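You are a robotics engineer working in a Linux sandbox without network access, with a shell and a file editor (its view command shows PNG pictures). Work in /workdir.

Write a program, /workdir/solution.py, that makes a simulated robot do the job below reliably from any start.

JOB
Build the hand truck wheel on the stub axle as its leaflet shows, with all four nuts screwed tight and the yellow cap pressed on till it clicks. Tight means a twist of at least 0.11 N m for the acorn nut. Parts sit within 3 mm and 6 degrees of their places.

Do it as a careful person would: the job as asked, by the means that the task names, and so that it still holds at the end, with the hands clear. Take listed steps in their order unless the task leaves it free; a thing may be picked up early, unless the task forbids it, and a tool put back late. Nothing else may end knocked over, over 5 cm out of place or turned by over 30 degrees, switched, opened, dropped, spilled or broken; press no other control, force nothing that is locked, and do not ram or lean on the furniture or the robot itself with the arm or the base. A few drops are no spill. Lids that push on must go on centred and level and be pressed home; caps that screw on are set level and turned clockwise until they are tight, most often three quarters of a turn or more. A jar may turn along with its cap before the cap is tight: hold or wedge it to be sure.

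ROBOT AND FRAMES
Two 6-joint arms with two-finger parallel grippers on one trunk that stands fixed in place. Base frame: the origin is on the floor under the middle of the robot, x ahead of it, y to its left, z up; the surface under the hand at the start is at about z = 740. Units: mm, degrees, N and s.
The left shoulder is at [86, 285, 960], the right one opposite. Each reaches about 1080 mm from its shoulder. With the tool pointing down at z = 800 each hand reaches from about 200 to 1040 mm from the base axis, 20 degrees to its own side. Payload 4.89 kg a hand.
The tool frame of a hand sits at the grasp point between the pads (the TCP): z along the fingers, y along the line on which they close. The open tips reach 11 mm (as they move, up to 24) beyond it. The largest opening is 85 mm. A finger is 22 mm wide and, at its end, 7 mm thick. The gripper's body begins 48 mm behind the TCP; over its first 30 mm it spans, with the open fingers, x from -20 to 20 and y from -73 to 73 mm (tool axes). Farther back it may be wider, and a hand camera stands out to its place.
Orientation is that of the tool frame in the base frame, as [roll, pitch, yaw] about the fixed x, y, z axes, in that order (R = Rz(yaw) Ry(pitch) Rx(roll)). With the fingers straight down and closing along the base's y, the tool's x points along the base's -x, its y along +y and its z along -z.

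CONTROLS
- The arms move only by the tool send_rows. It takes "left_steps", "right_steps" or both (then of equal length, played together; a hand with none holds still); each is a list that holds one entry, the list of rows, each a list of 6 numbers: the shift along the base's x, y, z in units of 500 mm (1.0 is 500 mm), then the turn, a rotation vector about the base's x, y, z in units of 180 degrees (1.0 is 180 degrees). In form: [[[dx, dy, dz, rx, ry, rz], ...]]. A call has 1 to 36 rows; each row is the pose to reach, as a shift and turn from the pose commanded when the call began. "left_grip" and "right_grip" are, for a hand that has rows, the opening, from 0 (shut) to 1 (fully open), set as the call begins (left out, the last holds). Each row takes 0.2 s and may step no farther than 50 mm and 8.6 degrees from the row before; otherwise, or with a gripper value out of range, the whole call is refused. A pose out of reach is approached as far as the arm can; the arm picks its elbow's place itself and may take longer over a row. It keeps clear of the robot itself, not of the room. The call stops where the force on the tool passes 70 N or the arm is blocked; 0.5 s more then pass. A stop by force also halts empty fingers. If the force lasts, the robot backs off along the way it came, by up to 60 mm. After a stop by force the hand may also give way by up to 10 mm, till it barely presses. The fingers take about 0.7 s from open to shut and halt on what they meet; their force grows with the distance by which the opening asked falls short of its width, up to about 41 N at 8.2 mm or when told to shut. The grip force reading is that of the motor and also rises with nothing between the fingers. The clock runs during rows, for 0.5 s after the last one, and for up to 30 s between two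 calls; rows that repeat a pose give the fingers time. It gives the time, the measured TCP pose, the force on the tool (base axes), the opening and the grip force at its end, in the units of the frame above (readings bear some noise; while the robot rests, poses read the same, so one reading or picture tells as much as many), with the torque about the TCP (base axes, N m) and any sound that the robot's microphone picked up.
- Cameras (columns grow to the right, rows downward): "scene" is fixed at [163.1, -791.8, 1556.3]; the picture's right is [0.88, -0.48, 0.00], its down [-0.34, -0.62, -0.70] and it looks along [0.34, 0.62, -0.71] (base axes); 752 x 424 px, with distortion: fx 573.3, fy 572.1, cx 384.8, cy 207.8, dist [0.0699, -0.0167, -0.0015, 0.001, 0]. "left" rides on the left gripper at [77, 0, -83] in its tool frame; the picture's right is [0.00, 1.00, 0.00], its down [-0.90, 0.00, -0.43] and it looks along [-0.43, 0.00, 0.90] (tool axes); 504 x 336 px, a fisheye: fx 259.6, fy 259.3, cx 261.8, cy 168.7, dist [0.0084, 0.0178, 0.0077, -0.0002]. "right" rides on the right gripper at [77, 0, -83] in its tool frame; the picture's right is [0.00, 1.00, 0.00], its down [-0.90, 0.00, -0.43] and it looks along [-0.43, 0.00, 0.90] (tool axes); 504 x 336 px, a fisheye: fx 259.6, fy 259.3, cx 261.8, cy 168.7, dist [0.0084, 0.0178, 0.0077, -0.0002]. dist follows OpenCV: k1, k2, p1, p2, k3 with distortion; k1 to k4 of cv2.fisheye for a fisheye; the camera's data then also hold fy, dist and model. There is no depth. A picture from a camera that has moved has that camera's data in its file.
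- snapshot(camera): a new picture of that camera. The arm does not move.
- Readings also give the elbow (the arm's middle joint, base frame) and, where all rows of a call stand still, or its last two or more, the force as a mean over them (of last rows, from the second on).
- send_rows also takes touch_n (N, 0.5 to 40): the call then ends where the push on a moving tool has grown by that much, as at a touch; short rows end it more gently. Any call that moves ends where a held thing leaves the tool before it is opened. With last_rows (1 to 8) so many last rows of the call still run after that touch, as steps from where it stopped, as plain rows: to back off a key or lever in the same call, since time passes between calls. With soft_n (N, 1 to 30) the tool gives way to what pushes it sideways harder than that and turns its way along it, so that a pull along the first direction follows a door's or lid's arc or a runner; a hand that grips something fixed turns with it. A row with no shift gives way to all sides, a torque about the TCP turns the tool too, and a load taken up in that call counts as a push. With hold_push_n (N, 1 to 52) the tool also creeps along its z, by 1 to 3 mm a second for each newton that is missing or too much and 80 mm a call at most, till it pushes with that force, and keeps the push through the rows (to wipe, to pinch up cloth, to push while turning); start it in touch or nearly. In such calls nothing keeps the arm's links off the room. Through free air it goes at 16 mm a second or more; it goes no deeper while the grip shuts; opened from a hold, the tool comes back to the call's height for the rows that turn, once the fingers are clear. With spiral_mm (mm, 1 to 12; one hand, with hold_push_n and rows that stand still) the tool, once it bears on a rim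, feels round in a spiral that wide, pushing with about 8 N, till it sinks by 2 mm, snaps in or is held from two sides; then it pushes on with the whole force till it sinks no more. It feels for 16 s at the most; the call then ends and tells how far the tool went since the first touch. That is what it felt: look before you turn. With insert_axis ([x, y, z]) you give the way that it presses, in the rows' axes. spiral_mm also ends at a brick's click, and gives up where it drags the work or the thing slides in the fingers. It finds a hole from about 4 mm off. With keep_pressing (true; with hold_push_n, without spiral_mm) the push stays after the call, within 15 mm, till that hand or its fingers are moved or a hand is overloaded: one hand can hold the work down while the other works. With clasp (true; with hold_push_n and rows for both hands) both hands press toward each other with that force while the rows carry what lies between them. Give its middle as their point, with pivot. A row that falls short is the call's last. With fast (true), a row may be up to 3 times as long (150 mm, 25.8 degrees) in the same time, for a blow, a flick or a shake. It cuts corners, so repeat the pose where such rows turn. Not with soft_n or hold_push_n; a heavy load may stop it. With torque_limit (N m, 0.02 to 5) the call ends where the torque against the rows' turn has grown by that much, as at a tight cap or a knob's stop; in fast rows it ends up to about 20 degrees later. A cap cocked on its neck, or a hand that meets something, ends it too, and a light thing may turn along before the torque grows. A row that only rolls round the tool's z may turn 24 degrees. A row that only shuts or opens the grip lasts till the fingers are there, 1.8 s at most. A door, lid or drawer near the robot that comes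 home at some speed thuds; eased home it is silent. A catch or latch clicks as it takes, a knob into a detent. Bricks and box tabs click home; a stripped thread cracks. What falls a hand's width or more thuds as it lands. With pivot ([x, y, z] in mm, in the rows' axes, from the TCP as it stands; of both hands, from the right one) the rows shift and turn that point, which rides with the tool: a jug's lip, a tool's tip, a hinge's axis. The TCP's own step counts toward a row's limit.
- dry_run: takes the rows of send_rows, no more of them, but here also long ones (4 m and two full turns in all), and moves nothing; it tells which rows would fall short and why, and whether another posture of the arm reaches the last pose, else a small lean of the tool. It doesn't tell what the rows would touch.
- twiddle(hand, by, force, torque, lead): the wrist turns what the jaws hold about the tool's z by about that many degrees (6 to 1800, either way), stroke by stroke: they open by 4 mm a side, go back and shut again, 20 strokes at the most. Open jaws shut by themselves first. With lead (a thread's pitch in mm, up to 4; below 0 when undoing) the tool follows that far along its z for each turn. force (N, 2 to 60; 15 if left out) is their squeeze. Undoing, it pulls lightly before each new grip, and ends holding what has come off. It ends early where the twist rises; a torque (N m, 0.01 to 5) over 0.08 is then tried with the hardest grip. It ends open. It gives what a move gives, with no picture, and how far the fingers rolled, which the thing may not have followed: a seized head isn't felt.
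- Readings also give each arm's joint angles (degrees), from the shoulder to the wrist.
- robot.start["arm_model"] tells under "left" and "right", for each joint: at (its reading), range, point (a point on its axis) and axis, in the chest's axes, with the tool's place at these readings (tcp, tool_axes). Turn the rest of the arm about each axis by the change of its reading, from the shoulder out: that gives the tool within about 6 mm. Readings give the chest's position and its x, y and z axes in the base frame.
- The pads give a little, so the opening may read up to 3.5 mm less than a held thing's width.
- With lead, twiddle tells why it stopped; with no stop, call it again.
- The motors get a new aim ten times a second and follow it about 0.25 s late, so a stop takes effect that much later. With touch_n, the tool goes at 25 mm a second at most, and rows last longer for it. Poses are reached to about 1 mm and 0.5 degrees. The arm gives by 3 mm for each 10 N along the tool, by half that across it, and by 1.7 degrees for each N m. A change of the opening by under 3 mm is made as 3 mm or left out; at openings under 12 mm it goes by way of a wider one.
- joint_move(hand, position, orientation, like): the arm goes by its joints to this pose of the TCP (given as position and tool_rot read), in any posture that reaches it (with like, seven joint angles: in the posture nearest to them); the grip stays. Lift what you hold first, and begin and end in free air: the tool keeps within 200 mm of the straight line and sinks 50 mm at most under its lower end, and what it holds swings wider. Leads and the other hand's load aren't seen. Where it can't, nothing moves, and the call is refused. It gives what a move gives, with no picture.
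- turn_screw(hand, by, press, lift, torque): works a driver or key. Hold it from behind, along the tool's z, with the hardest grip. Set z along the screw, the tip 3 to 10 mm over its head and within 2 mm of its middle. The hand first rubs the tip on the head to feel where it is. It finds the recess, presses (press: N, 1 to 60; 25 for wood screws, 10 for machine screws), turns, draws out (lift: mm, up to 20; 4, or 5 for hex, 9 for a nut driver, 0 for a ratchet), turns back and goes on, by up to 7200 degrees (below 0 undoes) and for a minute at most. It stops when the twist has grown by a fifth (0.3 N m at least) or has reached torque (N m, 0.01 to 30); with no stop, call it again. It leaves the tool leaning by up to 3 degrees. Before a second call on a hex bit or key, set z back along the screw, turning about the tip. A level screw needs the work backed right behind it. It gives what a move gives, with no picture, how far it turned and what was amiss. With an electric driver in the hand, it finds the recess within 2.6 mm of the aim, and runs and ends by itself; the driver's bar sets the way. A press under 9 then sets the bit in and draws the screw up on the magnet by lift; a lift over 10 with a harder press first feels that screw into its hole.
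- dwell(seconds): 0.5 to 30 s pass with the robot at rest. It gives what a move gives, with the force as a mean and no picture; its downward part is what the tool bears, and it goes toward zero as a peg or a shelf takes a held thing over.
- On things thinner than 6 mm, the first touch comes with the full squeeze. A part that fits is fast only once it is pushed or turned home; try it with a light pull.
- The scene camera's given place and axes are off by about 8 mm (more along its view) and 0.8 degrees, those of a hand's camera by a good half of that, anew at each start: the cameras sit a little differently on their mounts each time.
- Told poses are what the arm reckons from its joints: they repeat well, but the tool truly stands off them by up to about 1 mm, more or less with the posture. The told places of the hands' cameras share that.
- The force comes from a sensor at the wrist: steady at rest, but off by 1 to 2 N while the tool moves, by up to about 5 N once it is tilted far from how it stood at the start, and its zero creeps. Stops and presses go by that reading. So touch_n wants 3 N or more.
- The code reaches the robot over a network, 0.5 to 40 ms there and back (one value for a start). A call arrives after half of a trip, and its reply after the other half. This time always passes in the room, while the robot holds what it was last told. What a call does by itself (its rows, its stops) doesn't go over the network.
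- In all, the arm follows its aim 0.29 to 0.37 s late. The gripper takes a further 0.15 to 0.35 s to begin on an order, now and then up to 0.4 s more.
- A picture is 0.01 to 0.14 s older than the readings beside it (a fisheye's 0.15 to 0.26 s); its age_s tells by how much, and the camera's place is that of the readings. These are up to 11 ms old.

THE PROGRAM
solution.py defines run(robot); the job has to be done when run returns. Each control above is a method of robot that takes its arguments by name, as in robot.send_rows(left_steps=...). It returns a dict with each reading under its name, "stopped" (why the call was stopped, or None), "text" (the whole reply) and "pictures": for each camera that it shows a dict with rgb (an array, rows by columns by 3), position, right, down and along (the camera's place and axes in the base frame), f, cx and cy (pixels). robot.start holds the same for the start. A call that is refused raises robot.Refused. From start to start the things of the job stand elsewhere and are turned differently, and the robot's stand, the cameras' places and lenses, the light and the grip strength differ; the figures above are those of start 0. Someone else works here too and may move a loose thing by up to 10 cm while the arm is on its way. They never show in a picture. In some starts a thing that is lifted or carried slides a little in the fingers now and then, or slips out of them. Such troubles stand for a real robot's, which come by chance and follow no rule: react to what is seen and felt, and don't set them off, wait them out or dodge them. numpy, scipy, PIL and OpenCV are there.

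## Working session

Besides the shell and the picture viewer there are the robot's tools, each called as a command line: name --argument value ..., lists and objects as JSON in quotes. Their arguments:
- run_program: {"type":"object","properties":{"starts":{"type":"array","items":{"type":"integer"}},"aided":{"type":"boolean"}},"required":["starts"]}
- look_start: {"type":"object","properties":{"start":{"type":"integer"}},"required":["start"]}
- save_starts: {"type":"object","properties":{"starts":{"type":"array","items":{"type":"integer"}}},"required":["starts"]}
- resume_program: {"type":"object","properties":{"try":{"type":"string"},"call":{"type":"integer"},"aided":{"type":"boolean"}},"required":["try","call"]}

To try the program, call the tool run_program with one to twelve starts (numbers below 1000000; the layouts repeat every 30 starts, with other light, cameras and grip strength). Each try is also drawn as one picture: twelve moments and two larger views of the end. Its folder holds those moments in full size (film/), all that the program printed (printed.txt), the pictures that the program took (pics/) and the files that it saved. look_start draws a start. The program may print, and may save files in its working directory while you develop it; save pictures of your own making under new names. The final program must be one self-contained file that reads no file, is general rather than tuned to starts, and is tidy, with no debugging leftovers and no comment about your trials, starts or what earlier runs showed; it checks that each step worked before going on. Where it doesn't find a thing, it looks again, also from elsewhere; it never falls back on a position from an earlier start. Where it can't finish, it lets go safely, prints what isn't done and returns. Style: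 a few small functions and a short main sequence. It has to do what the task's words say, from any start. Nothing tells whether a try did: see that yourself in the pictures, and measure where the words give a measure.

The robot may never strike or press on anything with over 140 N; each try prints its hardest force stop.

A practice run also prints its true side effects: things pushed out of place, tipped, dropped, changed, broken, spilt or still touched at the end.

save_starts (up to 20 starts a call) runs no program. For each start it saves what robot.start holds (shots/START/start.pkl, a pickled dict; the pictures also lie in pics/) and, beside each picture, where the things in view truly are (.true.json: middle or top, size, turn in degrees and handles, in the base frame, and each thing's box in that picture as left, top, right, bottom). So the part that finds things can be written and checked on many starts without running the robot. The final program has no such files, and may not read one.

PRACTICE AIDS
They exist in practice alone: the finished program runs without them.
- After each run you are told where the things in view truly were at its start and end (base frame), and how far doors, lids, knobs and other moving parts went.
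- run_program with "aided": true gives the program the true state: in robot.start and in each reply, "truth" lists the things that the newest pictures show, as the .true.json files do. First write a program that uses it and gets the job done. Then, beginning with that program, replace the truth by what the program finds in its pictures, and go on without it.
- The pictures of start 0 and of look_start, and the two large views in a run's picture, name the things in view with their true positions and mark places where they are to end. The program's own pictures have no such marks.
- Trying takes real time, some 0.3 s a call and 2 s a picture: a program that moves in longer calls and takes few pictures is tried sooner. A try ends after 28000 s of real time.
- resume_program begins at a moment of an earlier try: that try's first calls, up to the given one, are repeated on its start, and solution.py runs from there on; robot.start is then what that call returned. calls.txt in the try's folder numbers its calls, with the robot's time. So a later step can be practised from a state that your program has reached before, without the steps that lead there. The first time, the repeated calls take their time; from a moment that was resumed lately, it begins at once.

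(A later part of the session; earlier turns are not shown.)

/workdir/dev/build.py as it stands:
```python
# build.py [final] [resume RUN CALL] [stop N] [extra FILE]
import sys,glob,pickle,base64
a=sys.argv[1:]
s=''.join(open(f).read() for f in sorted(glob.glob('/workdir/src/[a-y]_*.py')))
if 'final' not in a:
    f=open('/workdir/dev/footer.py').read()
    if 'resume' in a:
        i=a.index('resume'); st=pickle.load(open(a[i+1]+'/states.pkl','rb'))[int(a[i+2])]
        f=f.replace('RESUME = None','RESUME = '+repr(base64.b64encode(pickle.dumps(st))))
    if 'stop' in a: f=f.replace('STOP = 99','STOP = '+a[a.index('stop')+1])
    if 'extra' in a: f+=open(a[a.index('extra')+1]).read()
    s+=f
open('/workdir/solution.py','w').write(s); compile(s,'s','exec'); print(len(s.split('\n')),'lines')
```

```bash
cd /workdir; ps aux | grep t_exam | head; cat dev/t_exam.py; cat dev/t_grip.py; cat dev/x_wheel.py; cat dev/footer.py; tail -n 5 out/exam0.txt
```

```text
agent     9435  0.0  0.0   4320  2660 ?        S    23:38   0:00 grep t_exam
# re-runs examine on the labelled set: t_exam.py [easy|hard|none] [every N] [-v] [RUN:N ..]
import sys; sys.path.insert(0,'/workdir/dev')
from lib import *
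from multiprocessing import Pool
def table_of(c):
    s=c['state']; tb=Table(s['axle']); tb.wheel,tb.wheel_yaw,tb.leaflet,tb.rests,tb.mounted=s['wheel'],s['wheel_yaw'],[Post(*p) for p in s['leaflet']],[Post(*p) for p in s['rests']],STEPS[:s['done']]
    tb.things=[Thing(*t) for t in s['things']]
    if c['yaw']: tb.wheel,tb.wheel_yaw=c['yaw']
    return tb
def kind_of(t): return KIND.get(t['name'].split()[-1])
def loose(c,r=30):
    ax=c['state']['axle']; out=[]
    for t in c['truth']:
        d=apart(t['centre'],ax); k=kind_of(t); level=t['tilt']<3 or t['tilt']>177
        if k not in twins(c['kind']) or apart(t['centre'],c['at'])>r+PARTS[c['kind']].radius/3 or d<3 and level: continue
        hub=[h for h in c['truth'] if kind_of(h)=='hub']
        if k=='nut' and level and abs(d-38)<2 and hub and abs((heading(t['centre']-ax)-hub[0]['yaw'])%90-45)<4: continue
        out.append(t)
    return out
def group(c):
    ts=loose(c,22)
    if not loose(c,45): return 'none'
    if not ts: return 'edge'
    return 'hard' if c['state']['done']>3 and apart(ts[0]['centre'],c['state']['axle'])<125 or ts[0]['centre'][2]>772 else 'easy'
class Stub(Cell):
    def __init__(s,tb,views): s.table,s.views=tb,views
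    def look_at(s,*a): return s.views
def one(c):
    cv2.setNumThreads(1)
    tb=table_of(c); th=Thing(c['kind'],c['at']); tb.things.append(th); t0=time.process_time()
    r=Stub(tb,[view_of(c['run'],L) for L in c['two']]).examine(th,c['kind']); dt=time.process_time()-t0
    ts=loose(c,45); t=min(ts,key=lambda t:np.linalg.norm(t['centre']-(r.at if r else c['at'])),default=None)
    if not r: res='ok' if not t else 'miss'
    elif not t or np.linalg.norm(r.at-t['centre'])>12: res='false'
    elif kind_of(t)!=r.kind: res='kind'
    else:
        a=tilt(r.pose[1]); good=abs(a-t['tilt'])<13 or PARTS[r.kind].two_sided and abs(180-a-t['tilt'])<13
        res='ok' if good and np.linalg.norm(r.at-t['centre'])<3 else 'pose'
    ax=c['state']['axle']; f=lambda p:'%d,%d,%d'%tuple(np.round(p))
    return group(c),res,dt,f"{c['run'][1:3]}_{c['run'][9:]}:{c['n']} {c['kind']}@{f(c['at'])} -> {r and f'{r.kind} {f(r.at)} t{tilt(r.pose[1]):.0f}'} | {t and f'{kind_of(t)} '+f(t['centre'])+' t%d r%d'%(t['tilt'],apart(t['centre'],ax))}"
SET=ld('/workdir/out/examset.pkl')
def pick(name):
    run,n=name.split(':'); return next(c for c in SET if f"{c['run'][1:3]}_{c['run'][9:]}"==run and c['n']==int(n))
if __name__=='__main__':
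    a=sys.argv[1:]; C=[pick(x) for x in a if ':' in x] or [c for c in SET if group(c) in a]
    if 'every' in a: C=C[::int(a[a.index('every')+1])]
    with Pool(2) as p: R=p.map(one,C,4)
    from collections import Counter
    for g,res,dt,s in R:
        if res!='ok' and '-q' not in a or '-v' in a: print(g,res,s)
    print(sorted(Counter(r[:2] for r in R).items()),'cpu %.2f'%np.mean([r[2] for r in R]))
# plans grips for the hard cases of the set
import sys; sys.path.insert(0,'/workdir/dev')
from t_exam import *
class Rob:
    start={f'{s}_{k}':v for s,y in (('right',-520),('left',520)) for k,v in (('position',[450,y,1100]),('tool_rot',[180,0,180]),('finger_gap',85))}
def one(c):
    cv2.setNumThreads(1)
    tb=table_of(c); th=Thing(c['kind'],c['at']); tb.things.append(th)
    r=Stub(tb,[view_of(c['run'],L) for L in c['two']]).examine(th,c['kind'])
    if not r: return
    cell=Cell(Rob()); cell.table=tb; got=[]
    cell.go=lambda arm,at,tool,*a:got.append((at,tool,*a)); t0=time.process_time()
    s=f"{c['run'][1:3]}_{c['run'][9:]}:{c['n']} {r.kind} r{apart(r.at,tb.axle):.0f} z{r.at[2]-740:.0f} t{tilt(r.pose[1]):.0f} done{len(tb.mounted)} "
    try: arm,hover,hold,ready=cell.reach_for(r,False)
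    except Trouble as e: return s+'NO WAY'
    at,tool,opening,_=got[0]; low=hand_spheres(at,tool,hold.width)[:-4,2].min()-740
    return s+f"{arm.side[0]} lean{180-tilt(tool):.0f} spare{opening-hold.width:.0f} w{hold.width} low{low:.1f} feel{hold.feel} {'under' if hover[:2].any() else ''} {'ready' if ready else ''} {time.process_time()-t0:.1f}s"
if __name__=='__main__':
    C=[pick(x) for x in sys.argv[1:] if ':' in x]
    if not C:
        seen=set()
        for c in SET:
            if group(c)=='hard':
                key=(c['run'],*np.round(loose(c,22)[0]['centre']/6))
                if key not in seen: seen.add(key); C.append(c)
    with Pool(2) as p: print('\n'.join(filter(None,p.map(one,C,2))))


# dev only: lets go of a carried small part over the wheel
_rng, _move, _dropped, _cell = None, Arm.move, {}, []
_init = Cell.__init__
def init(cell, robot): _init(cell, robot); _cell.append(cell)
Cell.__init__ = init
LIMIT = dict(nut=4, washer=1, cap=1, sleeve=1, bearing=1)
def move(arm, poses, **o):
    global _rng
    if _rng is None: _rng = np.random.default_rng(int(abs(arm.robot.start['pictures']['scene']['rgb'].sum())) + Spy.n)
    tb = _cell[0].table
    who = [f.name for f in traceback.extract_stack()]
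    if not (arm.hold and who[-2] == 'travel' and 'aim' in who and HUB in tb.mounted and len(poses) > 4
            and _dropped.get(arm.hold.kind, 0) < LIMIT.get(arm.hold.kind, 0) and _rng.random() < .6):
        return _move(arm, poses, **o)
    near = [i for i, (p, R) in enumerate(poses[:-2]) if i > 1 and apart(p, tb.axle) < (105 if RIM in tb.mounted else 70)]
    if not near: return _move(arm, poses, **o)
    k = max(int(_rng.choice(near)) - 1, 1); kind = arm.hold.kind; _dropped[kind] = _dropped.get(kind, 0) + 1
    _move(arm, poses[:k], **o)
    hold, arm.hold = arm.hold, None
    _move(arm, poses[k:k + 3], **{**o, 'grip': hold.width + 12})
    lost = Thing(kind, arm.at + arm.tool @ hold.foot)
    arm.robot.robot.dwell(seconds=1); Spy.n += 1
    r = arm.robot.robot.snapshot(camera='scene'); Spy.n += 1; Spy.looks.append(dict(n=Spy.n, who=['scene'], side='scene'))
    say('DROP', kind, lost.at - tb.axle, [(np.round(t['centre'] - tb.axle).tolist(), t['tilt']) for t in r.get('truth') or [] if KIND.get(t['name'].split()[-1]) == kind])
    raise Dropped(f'DROP {kind}', lost)
Arm.move = move


# ================================================================ dev only
import pickle, time, sys, traceback, base64
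np.set_printoptions(suppress=True, precision=2, linewidth=250)
RESUME = None
KIND = {'plate': 'rim', **{k: k for k in PARTS}}
def say(*a):
    with open('log.txt', 'a') as f: f.write(' '.join(map(str, a)) + '\n')
def print(*a): say('!!!', *a); sys.stdout.write(f'[{Spy.t:.0f}] ' + ' '.join(map(str, a)) + '\n')
class Spy:
    t, n, truth, looks, states = 0, 0, None, [], {}
    def __init__(s, robot): s.robot, s.start, s.Refused = robot, robot.start, robot.Refused
    def send_rows(s, **k):
        r = s.robot.send_rows(**k); Spy.n += 1; Spy.t = r['t']; side = 'right' if 'right_steps' in k else 'left'
        g = lambda n: np.array(r[f'{side}_{n}'])
        who = [f.name for f in traceback.extract_stack()[-5:-1] if f.name not in ('play', 'move', 'wrapped')]
        o = {a.replace(side + '_', ''): (round(b * 85) if 'grip' in a else b) for a, b in k.items() if 'steps' not in a and b is not False}
        extra = [l for l in r['text'].split('\n') if 'reach' in l or 'spiral' in l or 'felt' in l or ('hold_push_n' in k and ':' not in l)]
        say(f"  {Spy.n} t{r['t']:.0f} {side[0]} {'.'.join(who[-2:])} {len(k[side + '_steps'][0])} {o or ''} p{g('position')} F{g('contact_force')} Tz{g('wrist_torque')[2]} gap{g('finger_gap')} q{np.delete(g('joint angles'), 2).round().astype(int).tolist()}",
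            (r['stopped'] or '')[:75], r.get('heard') or '', extra or '')
        if 'spiral_mm' in k: say('   SPIRAL', r['text'].split('\n')[-3:])
        return r
    def dry_run(s, **k):
        r = s.robot.dry_run(**k); Spy.n += 1
        if 'every row is in reach' not in r['text']: say(f'  {Spy.n} DRY', r['text'][:260].replace('\n', ' '))
        return r
    def snapshot(s, **k):
        r = s.robot.snapshot(**k); Spy.n += 1; Spy.truth = r.get('truth'); return r
def true_of(kind, at):
    ts = [t for t in Spy.truth or [] if KIND.get(t['name'].split()[-1]) == kind]
    return min(ts, key=lambda t: np.linalg.norm(t['centre'] - at)) if ts else None
def versus(kind, foot, R):
    c = foot + R[:, 2] * PARTS[kind].height / 2; t = true_of(kind, c)
    return f"{kind} c{c} tilt {tilt(R):.1f} yaw {heading(R[:, 0]):.1f} dir {heading(-R[:, 2]):.0f}" + (f" | err {c - t['centre']} true tilt {t['tilt']} yaw {t['yaw']}" if t else '')
_look = Arm.look
def look(arm):
    v = _look(arm); who = [f.name for f in traceback.extract_stack()[-4:-1]]
    v.n = Spy.n; Spy.looks.append(dict(n=Spy.n, who=who, side=arm.side, pose=arm.measured(), gap=arm.read('finger_gap'), mount=arm.mount.copy(), truth=Spy.truth,
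                                       picture={k: x for k, x in v.picture.items() if k != 'rgb'}))
    pickle.dump(Spy.looks, open('looks.pkl', 'wb')); return v
Arm.look = look
_fit = fit
def fit(views, bodies, foot, R, *a):
    r = _fit(views, bodies, foot, R, *a); who = sys._getframe(1).f_code.co_name
    if who == 'check_seat': return r
    if who == 'match' and len(a[-1]) == 3 and a[-1][0] == 6: pass
    elif who != 'measure':
        kind = next((k for k, p in PARTS.items() if p.bodies is bodies), None)
        say(f' FIT {who} #{views[-1].n} moved {r[0] - foot} turned {turn_between(R, r[1])} len {r[2]:.0f} sharp {r[3]:.2f}', versus(kind, *r[:2]) if kind else (r[0], round(heading(r[1][:, 0]), 1), views[0].mount if bodies is STAND else (t := true_of('hub', r[0])) and (t['centre'], t['yaw'] % 90)))
    return r
fit.__name__ = 'fit'
_cs = check_seat
def check_seat(view, hold, at, tool):
    f0, R0 = at + tool @ hold.foot, tool @ hold.R; _cs(view, hold, at, tool); f, R = at + tool @ hold.foot, tool @ hold.R
    say(f' FIT aim #{view.n} moved {f - f0} turned {turn_between(R0, R)} len 0 sharp 0', versus(hold.kind, f, R))
_tighten = tighten
def tighten(*a):
    r = _tighten(*a); say(f' TWIST {r:.3f} idle {a[1]:.3f}'); return r
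_fw = Table.find_wheel
def find_wheel(tb, view, *a):
    r = _fw(tb, view, *a); t = true_of('hub', tb.wheel); say(f' WHEEL #{view.n} {r} {tb.wheel} yaw {tb.wheel_yaw:.1f}', t and (t['centre'], (t['yaw'] + 45) % 90 - 45)); return r
Table.find_wheel = find_wheel
_measure = measure
def measure(views, kind, *a):
    rs = list(_measure(views, kind, *a)); r = max(rs, key=lambda r: r[0], default=None)
    if r: say(f' MEASURE #{views[-1].n} merit {r[0]:.1f} clarity {r[1]:.2f}', versus(*r[2:]))
    return rs
_examine = Cell.examine
def examine(cell, thing, kind):
    say(f'EXAMINE {thing.kind} {thing.at} {thing.strength:.2f} for {kind}'); return _examine(cell, thing, kind)
Cell.examine = examine
_take = Cell.take
def take(cell, thing, aside=False):
    say(f'TAKE {thing.kind} {thing.at} aside={aside}'); return _take(cell, thing, aside)
Cell.take = take
_screw = screw_down
def screw_down(*a):
    _screw(*a); say('SCREWED', a[1].turned)
_persist = Cell.persist
def persist(cell, action, *a, **k):
    tb = cell.table
    if tb:
        say(f'==== {action.__name__} {a[1:]} call {Spy.n} t{Spy.t:.0f}', ' '.join(f'{t.kind}{t.at[:2].round()}{t.strength:.2f}' for t in tb.things))
        Spy.states[Spy.n] = dict(axle=tb.axle, wheel=tb.wheel, wheel_yaw=tb.wheel_yaw, leaflet=[*map(tuple, tb.leaflet)], rests=[*map(tuple, tb.rests)], done=len(tb.mounted),
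            things=[(t.kind, t.at, t.strength) for t in tb.things], arms=[(x.mount.copy(), x.at, x.tool) for x in cell.arms], busy=cell.busy.side, n=Spy.n)
        pickle.dump(Spy.states, open('states.pkl', 'wb'))
    if RESUME and action.__name__ == 'survey':
        s = pickle.loads(base64.b64decode(RESUME)); tb = cell.table = Table(s['axle']); Spy.n = s['n']
        tb.wheel, tb.wheel_yaw, tb.leaflet, tb.rests, tb.mounted = s['wheel'], s['wheel_yaw'], [Post(*p) for p in s['leaflet']], [Post(*p) for p in s['rests']], STEPS[:s['done']]
        tb.things = [Thing(*t) for t in s['things']]; cell.busy = getattr(cell, s['busy'])
        for x, (m, at, tool) in zip(cell.arms, s['arms']): x.mount[:], x.at, x.tool = m, at, tool
        return True
    if action.__name__ == 'mount' and a[1] in tb.mounted: return True
    if action.__name__ == 'make_room' and RESUME and len(tb.mounted) > 6: return True
    if action.__name__ == 'mount' and STEPS.index(a[1]) >= STOP: return False
    return _persist(cell, action, *a, **k)
Cell.persist = persist
STOP = 99
_run = run
def run(robot):
    try: _run(Spy(robot))
    except Exception: say(traceback.format_exc()); print('CRASH', traceback.format_exc().split('\n')[-2][:200])
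hard false 24_79:757 nut@573,-115,818 -> washer 589,-100,773 t63 | nut 572,-115,817 t90 r35
hard false 24_79:780 nut@572,-114,818 -> nut 551,-125,847 t90 | nut 556,-113,819 t122 r38
hard false 24_79:795 nut@551,-125,847 -> washer 566,-120,827 t90 | nut 572,-115,817 t90 r35
hard false 24_79:868 nut@564,-120,808 -> nut 559,-116,831 t0 | nut 556,-113,819 t122 r38
[(('easy', 'false'), 2), (('easy', 'kind'), 3), (('easy', 'miss'), 10), (('easy', 'ok'), 1074), (('easy', 'pose'), 4), (('hard', 'false'), 18), (('hard', 'kind'), 4), (('hard', 'miss'), 4), (('hard', 'ok'), 107), (('hard', 'pose'), 16), (('none', 'false'), 65), (('none', 'ok'), 385)] cpu 1.01
```

```bash
cd /workdir; python3 dev/build.py extra dev/x_wheel.py; python3 -m py_compile solution.py && echo ok; cat dev/lg.sh
```

```text
1497 lines
ok
#!/bin/bash
# lg.sh RUN FROM_T TO_T
awk -v a=$2 -v b=$3 '{ if (match($0,/^  [0-9]+ t[0-9]+/)) { split($0,f," "); t=substr(f[2],2)+0 } if (t>=a && t<=b) print }' runs/$1/log.txt | sed 's/stopped in row/row/; s/(right hand): //; s/the force on the tool changed by as much as/TOUCH/; s/the torque grew by the amount asked.*/TORQUE/; s/np.float64//g; s/array//g' | grep -v SPIRAL | cut -c1-${4:-190}
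```

run_program --starts '[68,69,70,71,72,73]' --aided true

```text
start 68: the program ran to its end; ended at 1406 s after 931 calls; force stops 0; side effects: none; picture: runs/025_start68/film.png
truly, at the start (base frame, mm): axle collar middle [849.0, -296.0, 748.0], turned 112.0 degrees; axle washer middle [730.0, -178.0, 755.0], turned -90.0 degrees; ball bearing middle [655.0, -57.0, 745.0], turned 105.0 degrees; wheel hub middle [393.0, -40.0, 766.0], turned -90.0 degrees; spacer sleeve middle [643.0, -116.0, 752.0], turned 164.0 degrees; ball bearing middle [654.0, -190.0, 745.0], turned 178.0 degrees; foam tire middle [584.0, 239.0, 766.0], turned 83.0 degrees; rim plate middle [637.0, -425.0, 746.0], turned 10.0 degrees; axle washer middle [725.0, -249.0, 755.0], turned -86.0 degrees; acorn nut middle [464.0, 99.0, 747.0], turned 170.0 degrees; acorn nut middle [294.0, 319.0, 747.0], turned 46.0 degrees; acorn nut middle [673.0, 410.0, 747.0], turned 160.0 degrees; acorn nut middle [768.0, 256.0, 747.0], turned -170.0 degrees; axle cap middle [833.0, -431.0, 751.0], turned 113.0 degrees; wheel leaflet middle [882.0, -1.0, 873.0], turned -93.0 degrees
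truly, at the end (base frame, mm): axle washer middle [565.0, 0.0, 821.0], turned 22.0 degrees; wheel hub middle [565.0, 1.0, 799.0], turned -89.0 degrees; foam tire middle [566.0, -1.0, 795.0], turned 113.0 degrees; rim plate middle [565.0, 0.0, 813.0], turned 91.0 degrees; acorn nut middle [591.0, 28.0, 821.0], turned 16.0 degrees; acorn nut middle [538.0, -27.0, 821.0], turned -72.0 degrees; acorn nut middle [538.0, 27.0, 821.0], turned 166.0 degrees; acorn nut middle [592.0, -26.0, 821.0], turned 73.0 degrees; axle cap middle [565.0, 0.0, 834.0], turned -174.0 degrees
[221] DROP sleeve
[379] DROP nut
[756] DROP nut
[904] DROP nut
[955] DROP nut
[1316] the fingers missed the washer
[1406] The wheel is built.

start 69: the program ran to its end; ended at 2023 s after 1394 calls; force stops 0; side effects: none; picture: runs/025_start69/film.png
truly, at the start (base frame, mm): axle collar middle [778.0, -507.0, 748.0], turned 104.0 degrees; axle washer middle [878.0, -273.0, 755.0], turned -88.0 degrees; ball bearing middle [470.0, -327.0, 745.0], turned 116.0 degrees; wheel hub middle [745.0, -304.0, 766.0], turned -121.0 degrees; spacer sleeve middle [869.0, -125.0, 752.0], turned 56.0 degrees; ball bearing middle [860.0, -445.0, 745.0], turned -12.0 degrees; foam tire middle [757.0, 199.0, 766.0], turned 171.0 degrees; rim plate middle [590.0, -547.0, 746.0], turned 143.0 degrees; axle washer middle [880.0, -342.0, 755.0], turned -90.0 degrees; acorn nut middle [564.0, 61.0, 747.0], turned 130.0 degrees; acorn nut middle [889.0, 343.0, 747.0], turned 102.0 degrees; acorn nut middle [669.0, 31.0, 747.0], turned -77.0 degrees; acorn nut middle [841.0, 381.0, 747.0], turned -11.0 degrees; axle cap middle [1015.0, -389.0, 751.0], turned 18.0 degrees
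truly, at the end (base frame, mm): ball bearing middle [715.0, -100.0, 814.0], turned 174.0 degrees; wheel hub middle [716.0, -100.0, 799.0], turned -6.0 degrees; foam tire middle [715.0, -100.0, 795.0], turned 179.0 degrees; rim plate middle [716.0, -100.0, 813.0], turned 174.0 degrees; axle washer middle [783.0, -203.0, 741.0], turned -94.0 degrees; acorn nut middle [686.0, -124.0, 821.0], turned -140.0 degrees; acorn nut middle [740.0, -129.0, 821.0], turned -169.0 degrees; acorn nut middle [745.0, -76.0, 821.0], turned -140.0 degrees; acorn nut middle [692.0, -70.0, 821.0], turned 72.0 degrees; axle cap middle [1015.0, -389.0, 751.0], turned 18.0 degrees
[124] the washer does not go on
[231] the hub slipped out of the fingers
[285] DROP sleeve
[411] the tire slipped out of the fingers
[650] DROP nut
[685] DROP nut
[979] the nut slipped out of the fingers
[1064] DROP nut
[1252] the nut slipped out of the fingers
[1417] DROP washer
[1443] the fingers missed the washer
[1462] the fingers missed the washer
[1481] the fingers missed the washer
[1500] the fingers missed the washer
[1519] the fingers missed the washer
[1540] the fingers missed the washer
[1561] the fingers missed the washer
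[1581] the fingers missed the washer
[1599] the fingers missed the washer
[1617] the fingers missed the washer
[1635] the fingers missed the washer
[1657] the fingers missed the washer
[1677] the fingers missed the washer
[1697] the fingers missed the washer
[1723] the fingers missed the washer
[1746] the fingers missed the washer
[1766] the fingers missed the washer
[1787] the fingers missed the washer
[1805] the fingers missed the washer
[1824] the fingers missed the washer
[1844] the fingers missed the washer
[1865] the fingers missed the washer
[1884] the fingers missed the washer
[1902] the fingers missed the washer
[1924] the fingers missed the washer
[1944] the fingers missed the washer
[1971] the fingers missed the washer
[1999] the fingers missed the washer
[2017] the fingers missed the washer
[2023] Not done: washer, cap

start 70: the program ran to its end; ended at 2295 s after 1637 calls; force stops 0; side effects: none; picture: runs/025_start70/film.png
truly, at the start (base frame, mm): axle collar middle [651.0, -307.0, 748.0], turned -173.0 degrees; axle washer middle [827.0, -279.0, 755.0], turned -94.0 degrees; ball bearing middle [833.0, -71.0, 745.0], turned 39.0 degrees; wheel hub middle [523.0, -240.0, 766.0], turned 94.0 degrees; spacer sleeve middle [762.0, -151.0, 752.0], turned 159.0 degrees; ball bearing middle [752.0, -272.0, 745.0], turned -73.0 degrees; foam tire middle [516.0, 118.0, 766.0], turned -81.0 degrees; rim plate middle [496.0, -475.0, 746.0], turned 101.0 degrees; axle washer middle [830.0, -342.0, 755.0], turned -90.0 degrees; acorn nut middle [725.0, 207.0, 747.0], turned -46.0 degrees; acorn nut middle [729.0, 268.0, 747.0], turned -155.0 degrees; acorn nut middle [536.0, 276.0, 747.0], turned -63.0 degrees; acorn nut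 middle [696.0, 328.0, 747.0], turned 97.0 degrees; axle cap middle [952.0, -356.0, 751.0], turned 35.0 degrees
truly, at the end (base frame, mm): wheel hub middle [666.0, -99.0, 799.0], turned 76.0 degrees; ball bearing middle [665.0, -100.0, 814.0], turned -44.0 degrees; foam tire middle [665.0, -99.0, 795.0], turned -96.0 degrees; rim plate middle [666.0, -99.0, 813.0], turned 167.0 degrees; axle washer middle [830.0, -342.0, 755.0], turned -90.0 degrees; acorn nut middle [698.0, -80.0, 821.0], turned 155.0 degrees; acorn nut middle [634.0, -119.0, 821.0], turned 64.0 degrees; acorn nut middle [646.0, -67.0, 821.0], turned -179.0 degrees; acorn nut middle [686.0, -132.0, 821.0], turned 30.0 degrees; axle cap middle [952.0, -356.0, 751.0], turned 35.0 degrees
[188] DROP sleeve
[291] the rim slipped out of the fingers
[371] DROP nut
[501] DROP nut
[929] DROP nut
[1190] DROP nut
[1262] no nut found
[1316] the fingers missed the nut
[1398] no nut found
[1489] no nut found
[1764] there is no way to grip the washer
[1784] the fingers missed the washer
[1802] the fingers missed the washer
[1820] the fingers missed the washer
[1840] the fingers missed the washer
[1860] the fingers missed the washer
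[1880] the fingers missed the washer
[1898] the fingers missed the washer
[1916] the fingers missed the washer
[1936] the fingers missed the washer
[1954] the fingers missed the washer
[1972] the fingers missed the washer
[1992] the fingers missed the washer
[2002] there is no way to grip the washer
[2021] the fingers missed the washer
[2041] the fingers missed the washer
[2059] the fingers missed the washer
[2079] the fingers missed the washer
[2098] the fingers missed the washer
[2117] the fingers missed the washer
[2135] the fingers missed the washer
[2152] the fingers missed the washer
[2178] the fingers missed the washer
[2192] there is no way to grip the washer
[2203] there is no way to grip the washer
[2222] the fingers missed the washer
[2231] there is no way to grip the washer
[2251] the fingers missed the washer
[2271] the fingers missed the washer
[2290] the fingers missed the washer
[2295] Not done: washer, cap

start 71: the program ran to its end; ended at 1963 s after 1366 calls; force stops 0; side effects: none; picture: runs/025_start71/film.png
truly, at the start (base frame, mm): axle collar middle [701.0, -180.0, 748.0], turned -31.0 degrees; axle washer middle [780.0, -328.0, 755.0], turned -90.0 degrees; ball bearing middle [860.0, -432.0, 745.0], turned -171.0 degrees; wheel hub middle [507.0, -300.0, 766.0], turned 122.0 degrees; spacer sleeve middle [825.0, -484.0, 752.0], turned -32.0 degrees; ball bearing middle [762.0, -185.0, 745.0], turned 54.0 degrees; foam tire middle [478.0, 42.0, 766.0], turned -147.0 degrees; rim plate middle [532.0, -530.0, 746.0], turned -136.0 degrees; axle washer middle [780.0, -392.0, 755.0], turned -90.0 degrees; acorn nut middle [729.0, 296.0, 747.0], turned -34.0 degrees; acorn nut middle [788.0, 24.0, 747.0],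 turned -127.0 degrees; acorn nut middle [774.0, -90.0, 747.0], turned 26.0 degrees; acorn nut middle [723.0, 247.0, 747.0], turned 141.0 degrees; axle cap middle [884.0, -488.0, 751.0], turned 140.0 degrees; wheel leaflet middle [949.0, -133.0, 873.0], turned -89.0 degrees
truly, at the end (base frame, mm): axle collar middle [615.0, -150.0, 762.0], turned -34.0 degrees; axle washer middle [615.0, -150.0, 771.0], turned -36.0 degrees; ball bearing middle [615.0, -150.0, 814.0], turned -145.0 degrees; wheel hub middle [615.0, -150.0, 799.0], turned 155.0 degrees; spacer sleeve middle [615.0, -150.0, 796.0], turned -4.0 degrees; ball bearing middle [615.0, -150.0, 778.0], turned 84.0 degrees; foam tire middle [615.0, -150.0, 795.0], turned -171.0 degrees; rim plate middle [616.0, -150.0, 813.0], turned -114.0 degrees; axle washer middle [646.0, -198.0, 820.0], turned -106.0 degrees; acorn nut middle [629.0, -185.0, 821.0], turned 140.0 degrees; acorn nut middle [580.0, -163.0, 821.0], turned 55.0 degrees; acorn nut middle [651.0, -137.0, 821.0], turned 66.0 degrees; acorn nut middle [602.0, -114.0, 821.0], turned -160.0 degrees; axle cap middle [884.0, -488.0, 751.0], turned 140.0 degrees; filter cover middle [590.0, 760.0, 773.0], turned -90.0 degrees
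[222] the sleeve slipped out of the fingers
[274] DROP bearing
[305] the fingers met something over the bearing
[426] DROP nut
[479] DROP nut
[515] DROP nut
[631] DROP nut
[833] the nut slipped out of the fingers
[1428] DROP washer
[1459] the fingers missed the washer
[1480] the fingers missed the washer
[1488] there is no way to grip the washer
[1508] the fingers missed the washer
[1528] the fingers missed the washer
[1546] the fingers missed the washer
[1564] the fingers missed the washer
[1583] the fingers missed the washer
[1602] the fingers missed the washer
[1621] the fingers missed the washer
[1628] there is no way to grip the washer
[1647] the fingers missed the washer
[1665] the fingers missed the washer
[1685] the fingers missed the washer
[1704] the fingers missed the washer
[1723] the fingers missed the washer
[1741] the fingers missed the washer
[1760] the fingers missed the washer
[1782] the fingers missed the washer
[1800] the fingers missed the washer
[1811] there is no way to grip the washer
[1820] there is no way to grip the washer
[1839] the fingers missed the washer
[1860] the fingers missed the washer
[1880] the fingers missed the washer
[1900] the fingers missed the washer
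[1918] the fingers missed the washer
[1939] the fingers missed the washer
[1957] the fingers missed the washer
[1962] Not done: washer, cap

start 72: the program ran to its end; ended at 2062 s after 1461 calls; force stops 0; side effects: none; picture: runs/025_start72/film.png
truly, at the start (base frame, mm): axle collar middle [400.0, -212.0, 748.0], turned -178.0 degrees; axle washer middle [727.0, -376.0, 755.0], turned -94.0 degrees; ball bearing middle [693.0, -170.0, 745.0], turned 114.0 degrees; wheel hub middle [588.0, -401.0, 766.0], turned 141.0 degrees; spacer sleeve middle [313.0, -347.0, 752.0], turned 2.0 degrees; ball bearing middle [711.0, -622.0, 745.0], turned -139.0 degrees; foam tire middle [405.0, 41.0, 766.0], turned 125.0 degrees; rim plate middle [472.0, -612.0, 746.0], turned 10.0 degrees; axle washer middle [728.0, -447.0, 755.0], turned -84.0 degrees; acorn nut middle [329.0, 280.0, 747.0], turned -151.0 degrees; acorn nut middle [597.0, 272.0, 747.0], turned -151.0 degrees; acorn nut middle [685.0, -29.0, 747.0], turned 36.0 degrees; acorn nut middle [768.0, 108.0, 747.0], turned 13.0 degrees; axle cap middle [439.0, -292.0, 751.0], turned -1.0 degrees; wheel leaflet middle [872.0, -266.0, 873.0], turned -88.0 degrees
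truly, at the end (base frame, mm): axle collar middle [565.0, -200.0, 762.0], turned 174.0 degrees; axle washer middle [565.0, -200.0, 771.0], turned -108.0 degrees; ball bearing middle [565.0, -200.0, 778.0], turned 56.0 degrees; wheel hub middle [565.0, -200.0, 799.0], turned 72.0 degrees; spacer sleeve middle [565.0, -200.0, 796.0], turned -93.0 degrees; ball bearing middle [565.0, -200.0, 814.0], turned -169.0 degrees; foam tire middle [565.0, -200.0, 795.0], turned 60.0 degrees; rim plate middle [565.0, -201.0, 813.0], turned -19.0 degrees; axle washer middle [629.0, -281.0, 741.0], turned 179.0 degrees; acorn nut middle [548.0, -166.0, 821.0], turned -92.0 degrees; acorn nut middle [582.0, -234.0, 821.0], turned -125.0 degrees; acorn nut middle [599.0, -183.0, 821.0], turned -32.0 degrees; acorn nut middle [531.0, -217.0, 821.0], turned -61.0 degrees; axle cap middle [456.0, -375.0, 751.0], turned 28.0 degrees; filter cover middle [540.0, 710.0, 773.0], turned -90.0 degrees
[223] DROP sleeve
[322] the bearing slipped out of the fingers
[441] the nut slipped out of the fingers
[649] DROP nut
[735] DROP nut
[964] DROP nut
[1073] the nut slipped out of the fingers
[1176] DROP nut
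[1541] DROP washer
[1556] there is no way to grip the washer
[1575] the fingers missed the washer
[1594] the fingers missed the washer
[1613] the fingers missed the washer
[1632] the fingers missed the washer
[1653] the fingers missed the washer
[1674] the fingers missed the washer
[1694] the fingers missed the washer
[1711] the fingers missed the washer
[1730] the fingers missed the washer
[1749] the fingers missed the washer
[1771] the fingers missed the washer
[1789] the fingers missed the washer
[1797] there is no way to grip the washer
[1806] there is no way to grip the washer
[1815] there is no way to grip the washer
[1836] the fingers missed the washer
[1853] the fingers missed the washer
[1872] the fingers missed the washer
[1890] the fingers missed the washer
[1911] the fingers missed the washer
[1931] the fingers missed the washer
[1938] there is no way to grip the washer
[1950] there is no way to grip the washer
[1978] the fingers missed the washer
[2000] the fingers missed the washer
[2021] the fingers missed the washer
[2040] the fingers missed the washer
[2057] the fingers missed the washer
[2062] Not done: washer, cap

start 73: the program ran to its end; ended at 1806 s after 1324 calls; force stops 0; side effects: none; picture: runs/025_start73/film.png
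truly, at the start (base frame, mm): axle collar middle [453.0, -417.0, 748.0], turned -102.0 degrees; axle washer middle [730.0, -328.0, 755.0], turned -90.0 degrees; ball bearing middle [385.0, -351.0, 745.0], turned -70.0 degrees; wheel hub middle [382.0, -230.0, 766.0], turned 17.0 degrees; spacer sleeve middle [555.0, -296.0, 752.0], turned -88.0 degrees; ball bearing middle [747.0, -577.0, 745.0], turned 36.0 degrees; foam tire middle [561.0, 26.0, 766.0], turned 143.0 degrees; rim plate middle [438.0, -572.0, 746.0], turned 9.0 degrees; axle washer middle [730.0, -392.0, 755.0], turned -90.0 degrees; acorn nut middle [582.0, 280.0, 747.0], turned -83.0 degrees; acorn nut middle [787.0, 186.0, 747.0], turned -177.0 degrees; acorn nut middle [504.0, 197.0, 747.0], turned 161.0 degrees; acorn nut middle [685.0, 351.0, 747.0], turned -36.0 degrees; axle cap middle [890.0, -370.0, 751.0], turned 43.0 degrees; wheel leaflet middle [848.0, -75.0, 873.0], turned -90.0 degrees
truly, at the end (base frame, mm): axle washer middle [730.0, -328.0, 755.0], turned -90.0 degrees; ball bearing middle [565.0, -150.0, 778.0], turned -77.0 degrees; wheel hub middle [565.0, -151.0, 799.0], turned -13.0 degrees; spacer sleeve middle [565.0, -150.0, 796.0], turned -174.0 degrees; ball bearing middle [565.0, -150.0, 814.0], turned 16.0 degrees; foam tire middle [565.0, -150.0, 795.0], turned 69.0 degrees; rim plate middle [566.0, -150.0, 813.0], turned 77.0 degrees; axle washer middle [565.0, -149.0, 771.0], turned -40.0 degrees; acorn nut middle [546.0, -118.0, 821.0], turned -149.0 degrees; acorn nut middle [533.0, -170.0, 821.0], turned -56.0 degrees; acorn nut middle [598.0, -131.0, 821.0], turned -148.0 degrees; acorn nut middle [585.0, -183.0, 821.0], turned -150.0 degrees; axle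 cap middle [890.0, -370.0, 751.0], turned 43.0 degrees
[137] the bearing slipped out of the fingers
[234] DROP sleeve
[345] the tire slipped out of the fingers
[609] DROP nut
[672] DROP nut
[878] DROP nut
[929] DROP nut
[1274] the fingers missed the washer
[1290] the fingers missed the washer
[1308] the fingers missed the washer
[1328] the fingers missed the washer
[1347] the fingers missed the washer
[1364] the fingers missed the washer
[1382] the fingers missed the washer
[1401] the fingers missed the washer
[1418] the fingers missed the washer
[1437] the fingers missed the washer
[1456] the fingers missed the washer
[1474] the fingers missed the washer
[1493] the fingers missed the washer
[1510] the fingers missed the washer
[1529] the fingers missed the washer
[1548] the fingers missed the washer
[1566] the fingers missed the washer
[1584] the fingers missed the washer
[1593] there is no way to grip the washer
[1601] there is no way to grip the washer
[1619] the fingers missed the washer
[1638] the fingers missed the washer
[1657] the fingers missed the washer
[1665] there is no way to grip the washer
[1691] the fingers missed the washer
[1714] the fingers missed the washer
[1739] the fingers missed the washer
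[1762] the fingers missed the washer
[1779] the fingers missed the washer
[1801] the fingers missed the washer
[1806] Not done: washer, cap
```

```bash
cd /workdir; tail -n 70 out/exam1.txt; cat out/exam1.time; dev/lg.sh 025_start73 1255 1312 230
```

```text
easy pose 20_48:160 bearing@806,-191,751 -> bearing 805,-191,746 t0 | bearing 807,-193,745 t0 r150
hard miss 20_49:375 tire@593,-133,751 -> None | tire 584,-133,773 t5 r25
hard miss 20_49:395 tire@596,-139,751 -> None | tire 585,-134,773 t5 r25
none false 20_49:422 tire@577,-144,751 -> tire 566,-146,774 t0 | None
easy miss 22_60:199 hub@318,-97,751 -> None | hub 344,-83,766 t180 r222
easy miss 22_60:219 hub@375,-106,751 -> None | hub 344,-83,766 t180 r222
easy miss 22_60:277 hub@361,-92,751 -> None | hub 344,-83,766 t180 r222
easy kind 22_60:287 hub@344,-82,766 -> rim 348,-79,770 t23 | hub 344,-83,766 t180 r222
easy kind 22_60:344 hub@345,-83,766 -> rim 348,-78,769 t22 | hub 344,-83,766 t180 r222
easy miss 22_60:470 hub@337,-92,751 -> None | hub 344,-83,766 t180 r222
easy miss 22_60:537 hub@376,-102,751 -> None | hub 344,-83,766 t180 r222
none false 22_63:336 nut@692,-134,778 -> nut 695,-137,789 t0 | None
easy pose 22_63:378 hub@670,-101,751 -> hub 673,-98,766 t0 | hub 674,-97,770 t4 r122
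none false 22_63:902 nut@560,-143,820 -> washer 564,-152,819 t11 | None
none false 22_63:987 nut@564,-153,818 -> washer 565,-152,820 t9 | None
hard pose 22_64:333 rim@598,-244,836 -> rim 595,-257,836 t180 | rim 595,-258,829 t6 r61
hard pose 22_65:279 tire@599,50,751 -> tire 585,48,784 t11 | tire 584,48,781 t11 r149
hard miss 22_66:531 washer@671,-204,749 -> None | washer 677,-207,755 t90 r84
hard miss 22_66:677 tire@625,-167,751 -> None | tire 616,-158,774 t0 r9
none false 22_66:731 tire@627,-155,751 -> tire 618,-147,774 t0 | None
hard miss 22_66:758 tire@629,-159,751 -> None | tire 620,-152,774 t0 r5
none false 22_66:785 tire@623,-139,751 -> tire 616,-148,774 t0 | None
none false 22_66:812 tire@627,-141,751 -> tire 618,-148,774 t0 | None
none false 22_66:839 tire@617,-137,751 -> tire 614,-147,774 t0 | None
none false 22_66:866 tire@609,-139,751 -> tire 615,-148,773 t0 | None
hard pose 24_68:382 nut@560,42,814 -> nut 556,44,821 t90 | nut 560,38,819 t123 r37
hard pose 24_68:628 nut@581,57,778 -> nut 570,37,821 t90 | nut 570,38,819 t122 r37
hard miss 24_68:661 nut@489,89,751 -> None | nut 491,88,752 t0 r114
hard pose 24_68:703 nut@578,52,766 -> nut 560,37,820 t90 | nut 561,36,817 t90 r35
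hard false 24_68:851 nut@556,37,851 -> nut 560,28,839 t90 | nut 558,34,850 t9 r34
hard false 24_68:856 nut@560,25,833 -> washer 562,0,822 t16 | nut 558,34,850 t9 r34
hard pose 24_69:412 nut@679,-90,826 -> nut 680,-90,821 t90 | nut 682,-89,821 t75 r34
hard pose 24_69:691 nut@677,-101,820 -> nut 677,-101,820 t90 | nut 678,-101,817 t98 r36
hard pose 24_69:953 nut@679,-105,817 -> nut 686,-87,820 t90 | nut 686,-86,817 t98 r32
easy pose 24_70:422 nut@719,186,751 -> nut 721,185,748 t90 | nut 718,187,747 t98 r292
hard pose 24_71:394 nut@622,-114,826 -> nut 625,-118,820 t90 | nut 625,-118,817 t98 r33
hard pose 24_71:1355 cap@663,-209,829 -> cap 661,-209,833 t0 | cap 661,-209,832 t15 r74
hard pose 24_72:320 bearing@565,-201,832 -> bearing 562,-208,839 t60 | bearing 564,-209,833 t64 r9
hard pose 24_73:806 nut@612,-130,766 -> nut 596,-149,824 t0 | nut 597,-148,821 t0 r32
hard pose 24_73:895 nut@598,-149,826 -> nut 595,-148,826 t0 | nut 597,-148,821 t0 r32
easy pose 24_74:308 nut@579,200,751 -> nut 579,204,748 t90 | nut 579,199,747 t90 r199
hard pose 24_74:503 nut@584,75,832 -> nut 582,73,834 t0 | nut 583,71,832 t16 r72
hard miss 24_74:566 nut@556,78,826 -> None | nut 566,90,752 t0 r89
none false 24_75:278 bearing@532,-208,746 -> bearing 521,-197,779 t90 | None
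hard miss 24_76:434 nut@538,-98,820 -> None | nut 530,-107,829 t0 r55
hard pose 24_76:653 nut@542,-134,830 -> nut 536,-134,820 t90 | nut 536,-136,817 t96 r32
hard miss 24_77:607 nut@635,-76,826 -> None | nut 625,-92,748 t90 r89
easy miss 24_79:64 collar@656,-38,751 -> None | collar 656,-36,748 t0 r145
hard pose 24_79:643 nut@579,-126,846 -> nut 573,-114,820 t90 | nut 572,-115,817 t90 r35
hard pose 24_79:661 nut@573,-114,820 -> nut 573,-114,820 t90 | nut 572,-115,817 t90 r35
hard kind 24_79:714 nut@573,-115,819 -> washer 565,-112,822 t0 | nut 572,-115,817 t90 r35
hard pose 24_79:719 nut@588,-99,774 -> nut 573,-115,825 t90 | nut 572,-115,817 t90 r35
hard pose 24_79:934 nut@571,-114,819 -> nut 572,-114,819 t90 | nut 570,-114,817 t90 r36
[(('easy', 'kind'), 2), (('easy', 'miss'), 6), (('easy', 'ok'), 1081), (('easy', 'pose'), 4), (('hard', 'false'), 2), (('hard', 'kind'), 1), (('hard', 'miss'), 9), (('hard', 'ok'), 118), (('hard', 'pose'), 19), (('none', 'false'), 10), (('none', 'ok'), 440)] cpu 1.15

real	19m10.591s
user	32m27.421s
sys	0m5.831s
  897 t1255 r tighten.spin 1  p[ 584.7 -181.1  845.3] F[-4.8 -3.6  1.1] Tz0.23 gap13.2 q[12, 24, 107, 130, 92, -102]   
  898 t1256 r tighten.spin 1  p[ 585.6 -180.9  845.1] F[-1.4 -1.  -0.2] Tz0.03 gap13.2 q[12, 24, 107, 130, 92, -104]   
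 TWIST 1.000 idle -0.012
SCREWED 2185.54004524042
  899 t1257 r mount.grip 1 {'grip': 22} p[ 585.6 -181.   845.1] F[-0.1  0.1  0.3] Tz-0.01 gap22.4 q[12, 24, 107, 130, 92, -104]   
==== mount (Step(kind='washer', seat=79, entry=98, ledge=79, drive=0.0, stud=None),) call 899 t1257 washer[ 564. -149.]1.00 cap[ 887. -370.]0.92 collar[925. 376.]0.51 collar[607. -72.]0.39 collar[531. -72.]0.19 collar[ 627. -158.]
EXAMINE washer [ 563.96 -148.95  820.29] 1.00 for washer
  901 t1258 r travel 1  p[ 585.4 -180.8  863.1] F[0.  0.7 0.2] Tz-0.04 gap22.4 q[12, 22, 106, 127, 92, -104]   
  902 t1260 r travel 8 {'fast': True, 'grip': 85} p[ 563.8 -148.6  897.2] F[0.4 0.6 0. ] Tz-0.02 gap85.1 q[15, 18, 106, 125, 90, -30]   
  904 t1262 r look_at.spin 4  p[ 563.8 -148.7  897. ] F[-0.2  0.  -0.2] Tz-0.01 gap85.1 q[15, 18, 106, 125, 90, -120]   
 MEASURE #905 merit 26.1 clarity 1.43 washer c[ 567.74 -153.24  828.56] tilt 0.0 yaw 0.1 dir -180 | err [ 2.74 -4.24 57.56] true tilt 0 yaw -41.0
 MEASURE #905 merit 9.8 clarity 0.93 washer c[ 573.57 -160.38  849.86] tilt 49.6 yaw -20.5 dir 158 | err [  8.57 -11.38  78.86] true tilt 0 yaw -41.0
 MEASURE #905 merit 11.7 clarity 1.11 nut c[ 560.58 -159.18  828.91] tilt 90.6 yaw -127.6 dir -42 | err [27.58  9.82  7.91] true tilt 0 yaw -58.0
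 MEASURE #905 merit 10.6 clarity 1.07 nut c[ 573.9  -142.55  823.81] tilt 90.4 yaw -143.5 dir -54 | err [-24.1  -11.55   2.81] true tilt 0 yaw -149.0
TAKE washer [ 567.74 -153.24  828.56] aside=False
  907 t1268 r travel 8 {'fast': True, 'grip': 51} p[ 567.9 -153.6  873. ] F[0.1 0.1 0. ] Tz0.01 gap51.2 q[14, 21, 108, 128, 90, -61]   
  908 t1270 r take.lower 7 {'touch_n': 6} p[ 568.1 -153.3  847.6] F[ 0.   1.  -0.1] Tz0.02 gap51.2 q[14, 23, 109, 132, 90, -61]   
  909 t1271 r take.grip 1 {'grip': 0} p[ 564.5 -152.5  848. ] F[-10.2   2.3   4.4] Tz0.17 gap15.5 q[14, 23, 109, 131, 90, -61]   
  910 t1274 r take.grip 1 {'grip': 51} p[ 564.4 -152.5  848. ] F[0.4 0.7 0.2] Tz-0.01 gap51.5 q[14, 23, 109, 131, 90, -61]   
!!! the fingers missed the washer
  912 t1274 r travel 1  p[ 567.1 -153.5  877.7] F[0.2 0.8 0.3] Tz-0.03 gap51.5 q[14, 20, 107, 127, 90, -61]   
  913 t1276 r travel 5 {'fast': True, 'grip': 85} p[ 565.  -150.1  878. ] F[0.2 0.6 0.1] Tz-0.02 gap85.1 q[14, 20, 108, 128, 90, -66]   
 WHEEL #914 True [ 564.5  -149.69  740.  ] yaw -14.5 ([566.0, -150.0, 799.0], -15.0)
 FIT is_on #914 moved [-0.32 -0.35  0.07] turned [ 0.77 -1.05 -0.01] len 309 sharp 1.61 washer c[ 564.17 -150.31  820.57] tilt 1.3 yaw -14.6 dir 36 | err [-0.83 -1.31 49.57] true tilt 0 yaw -41.0
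EXAMINE washer [ 567.74 -153.24  828.56] 0.00 for washer
  916 t1278 r travel 1  p[ 565.  -150.   886.9] F[-0.1  0.9 -0.3] Tz-0.02 gap85.1 q[14, 19, 107, 126, 90, -66]   
  917 t1280 r travel 7 {'fast': True, 'grip': 85} p[ 567.9 -153.3  904.8] F[-0.4  0.5  0.1] Tz-0.02 gap85.1 q[14, 18, 106, 124, 90, -121]   
  919 t1281 r look_at.spin 4  p[ 567.6 -153.   905. ] F[0.  0.3 0.1] Tz-0.02 gap85.1 q[14, 18, 106, 124, 90, -30]   
 MEASURE #920 merit 21.9 clarity 1.42 washer c[ 564.44 -151.1   820.87] tilt 11.4 yaw -122.0 dir 57 | err [-0.56 -2.1  49.87] true tilt 0 yaw -41.0
 MEASURE #920 merit 10.7 clarity 1.02 washer c[ 574.82 -158.74  851.7 ] tilt 94.5 yaw -95.7 dir -42 | err [ 9.82 -9.74 80.7 ] true tilt 0 yaw -41.0
 MEASURE #920 merit 10.3 clarity 0.98 nut c[ 559.79 -161.12  834.38] tilt 0.0 yaw -7.2 dir -180 | err [26.79  7.88 13.38] true tilt 0 yaw -58.0
 MEASURE #920 merit 9.4 clarity 0.98 nut c[ 572.62 -139.37  823.92] tilt 88.2 yaw -133.0 dir -40 | err [-25.38  -8.37   2.92] true tilt 0 yaw -149.0
TAKE washer [ 564.44 -151.1   820.87] aside=False
  922 t1285 r travel 5 {'fast': True, 'grip': 38} p[ 564.9 -149.7  869.6] F[0.3 0.3 0. ] Tz0.0 gap38.0 q[11, 18, 116, 142, 82, -45]   
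  923 t1287 r take.lower 7 {'touch_n': 6} p[ 564.8 -149.7  844.6] F[ 0.1  0.5 -0.2] Tz0.02 gap38.0 q[11, 21, 117, 146, 82, -45]   
  924 t1288 r take.grip 1 {'grip': 0} p[ 565.  -149.8  845. ] F[0.1 0.  2.7] Tz0.21 gap15.5 q[11, 21, 117, 146, 82, -45]   
  925 t1290 r take.grip 1 {'grip': 38} p[ 565.  -149.6  844. ] F[ 0.   0.2 -0.1] Tz0.0 gap38.3 q[11, 21, 117, 146, 82, -45]   
!!! the fingers missed the washer
  927 t1290 r travel 1  p[ 565.1 -149.8  862.9] F[-0.3  0.4 -0.5] Tz-0.04 gap38.3 q[11, 19, 116, 143, 82, -45]   
  928 t1293 r travel 8 {'fast': True, 'grip': 85} p[ 564.5 -149.5  877.9] F[ 0.2  0.7 -0.1] Tz-0.02 gap84.8 q[15, 20, 108, 128, 90, 29]   
 WHEEL #929 True [ 565.55 -149.85  740.  ] yaw -14.3 ([566.0, -150.0, 799.0], -15.0)
 FIT is_on #929 moved [ 0.21 -0.35  0.9 ] turned [-0.1   0.18  0.  ] len 309 sharp 1.74 washer c[ 564.74 -150.28  821.4 ] tilt 0.2 yaw -14.3 dir -150 | err [-0.26 -1.28 50.4 ] true tilt 0 yaw -41.0
EXAMINE washer [ 564.44 -151.1   820.87] 0.00 for washer
  931 t1295 r travel 1  p[ 564.5 -149.7  887.5] F[-0.3  0.8 -0.2] Tz-0.04 gap84.8 q[15, 19, 107, 126, 90, 29]   
  932 t1297 r travel 6 {'fast': True, 'grip': 85} p[ 564.5 -151.2  897.1] F[ 0.   0.6 -0.2] Tz-0.03 gap84.8 q[14, 18, 107, 125, 90, 59]   
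  934 t1298 r look_at.spin 4  p[ 564.5 -151.3  897.1] F[-0.1  0.3 -0.3] Tz-0.03 gap84.8 q[14, 18, 106, 125, 90, -31]   
 MEASURE #935 merit 19.4 clarity 1.32 washer c[ 563.86 -150.98  819.85] tilt 9.1 yaw 48.0 dir 44 | err [-1.14 -1.98 48.85] true tilt 0 yaw -41.0
 MEASURE #935 merit 8.8 clarity 0.91 washer c[ 552.89 -158.84  854.29] tilt 91.9 yaw -80.5 dir -137 | err [-12.11  -9.84  83.29] true tilt 0 yaw -41.0
 MEASURE #935 merit 7.3 clarity 0.84 nut c[ 568.45 -160.86  827.92] tilt 89.2 yaw -62.7 dir 29 | err [-16.55  22.14   6.92] true tilt 0 yaw -152.0
 MEASURE #935 merit 7.4 clarity 0.90 nut c[ 567.04 -161.2   844.09] tilt 87.0 yaw 26.9 dir 122 | err [-17.96  21.8   23.09] true tilt 0 yaw -152.0
TAKE washer [ 563.86 -150.98  819.85] aside=False
  937 t1302 r travel 5 {'fast': True, 'grip': 38} p[ 569.3 -145.7  868.3] F[-0.1  0.7  0.2] Tz-0.02 gap38.0 q[16, 24, 102, 121, 93, -28]   
  938 t1304 r take.lower 7 {'touch_n': 6} p[ 569.7 -145.5  843.3] F[-0.3  1.   2.5] Tz0.02 gap38.0 q[16, 26, 104, 124, 93, -28]   
  939 t1306 r take.grip 1 {'grip': 0} p[ 570.  -144.9  844.5] F[-0.2  1.7  5.5] Tz-0.21 gap15.5 q[16, 26, 104, 124, 93, -28]   
  940 t1308 r take.grip 1 {'grip': 38} p[ 570.  -144.9  844.5] F[-0.3  1.   0.1] Tz0.0 gap38.3 q[16, 26, 103, 124, 93, -28]   
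!!! the fingers missed the washer
  942 t1308 r travel 1  p[ 569.1 -146.   860.1] F[-0.4  1.  -0.2] Tz-0.02 gap38.3 q[16, 24, 103, 122, 93, -28]   
  943 t1311 r travel 11 {'fast': True, 'grip': 85} p[ 564.5 -149.9  878.1] F[ 0.4  1.1 -0.1] Tz-0.02 gap85.1 q[15, 20, 108, 128, 90, -151]   
 WHEEL #944 True [ 563.95 -149.45  740.  ] yaw -13.6 ([564.0, -149.0, 799.0], -14.0)
 FIT is_on #944 moved [ 1.5  -0.56  2.54] turned [0.81 2.03 0.01] len 317 sharp 2.39 washer c[ 566.07 -150.52  823.04] tilt 2.2 yaw -13.5 dir 158 | err [ 1.07 -1.52 52.04] true tilt 0 yaw -40.0
EXAMINE washer [ 563.86 -150.98  819.85] 0.00 for washer
```

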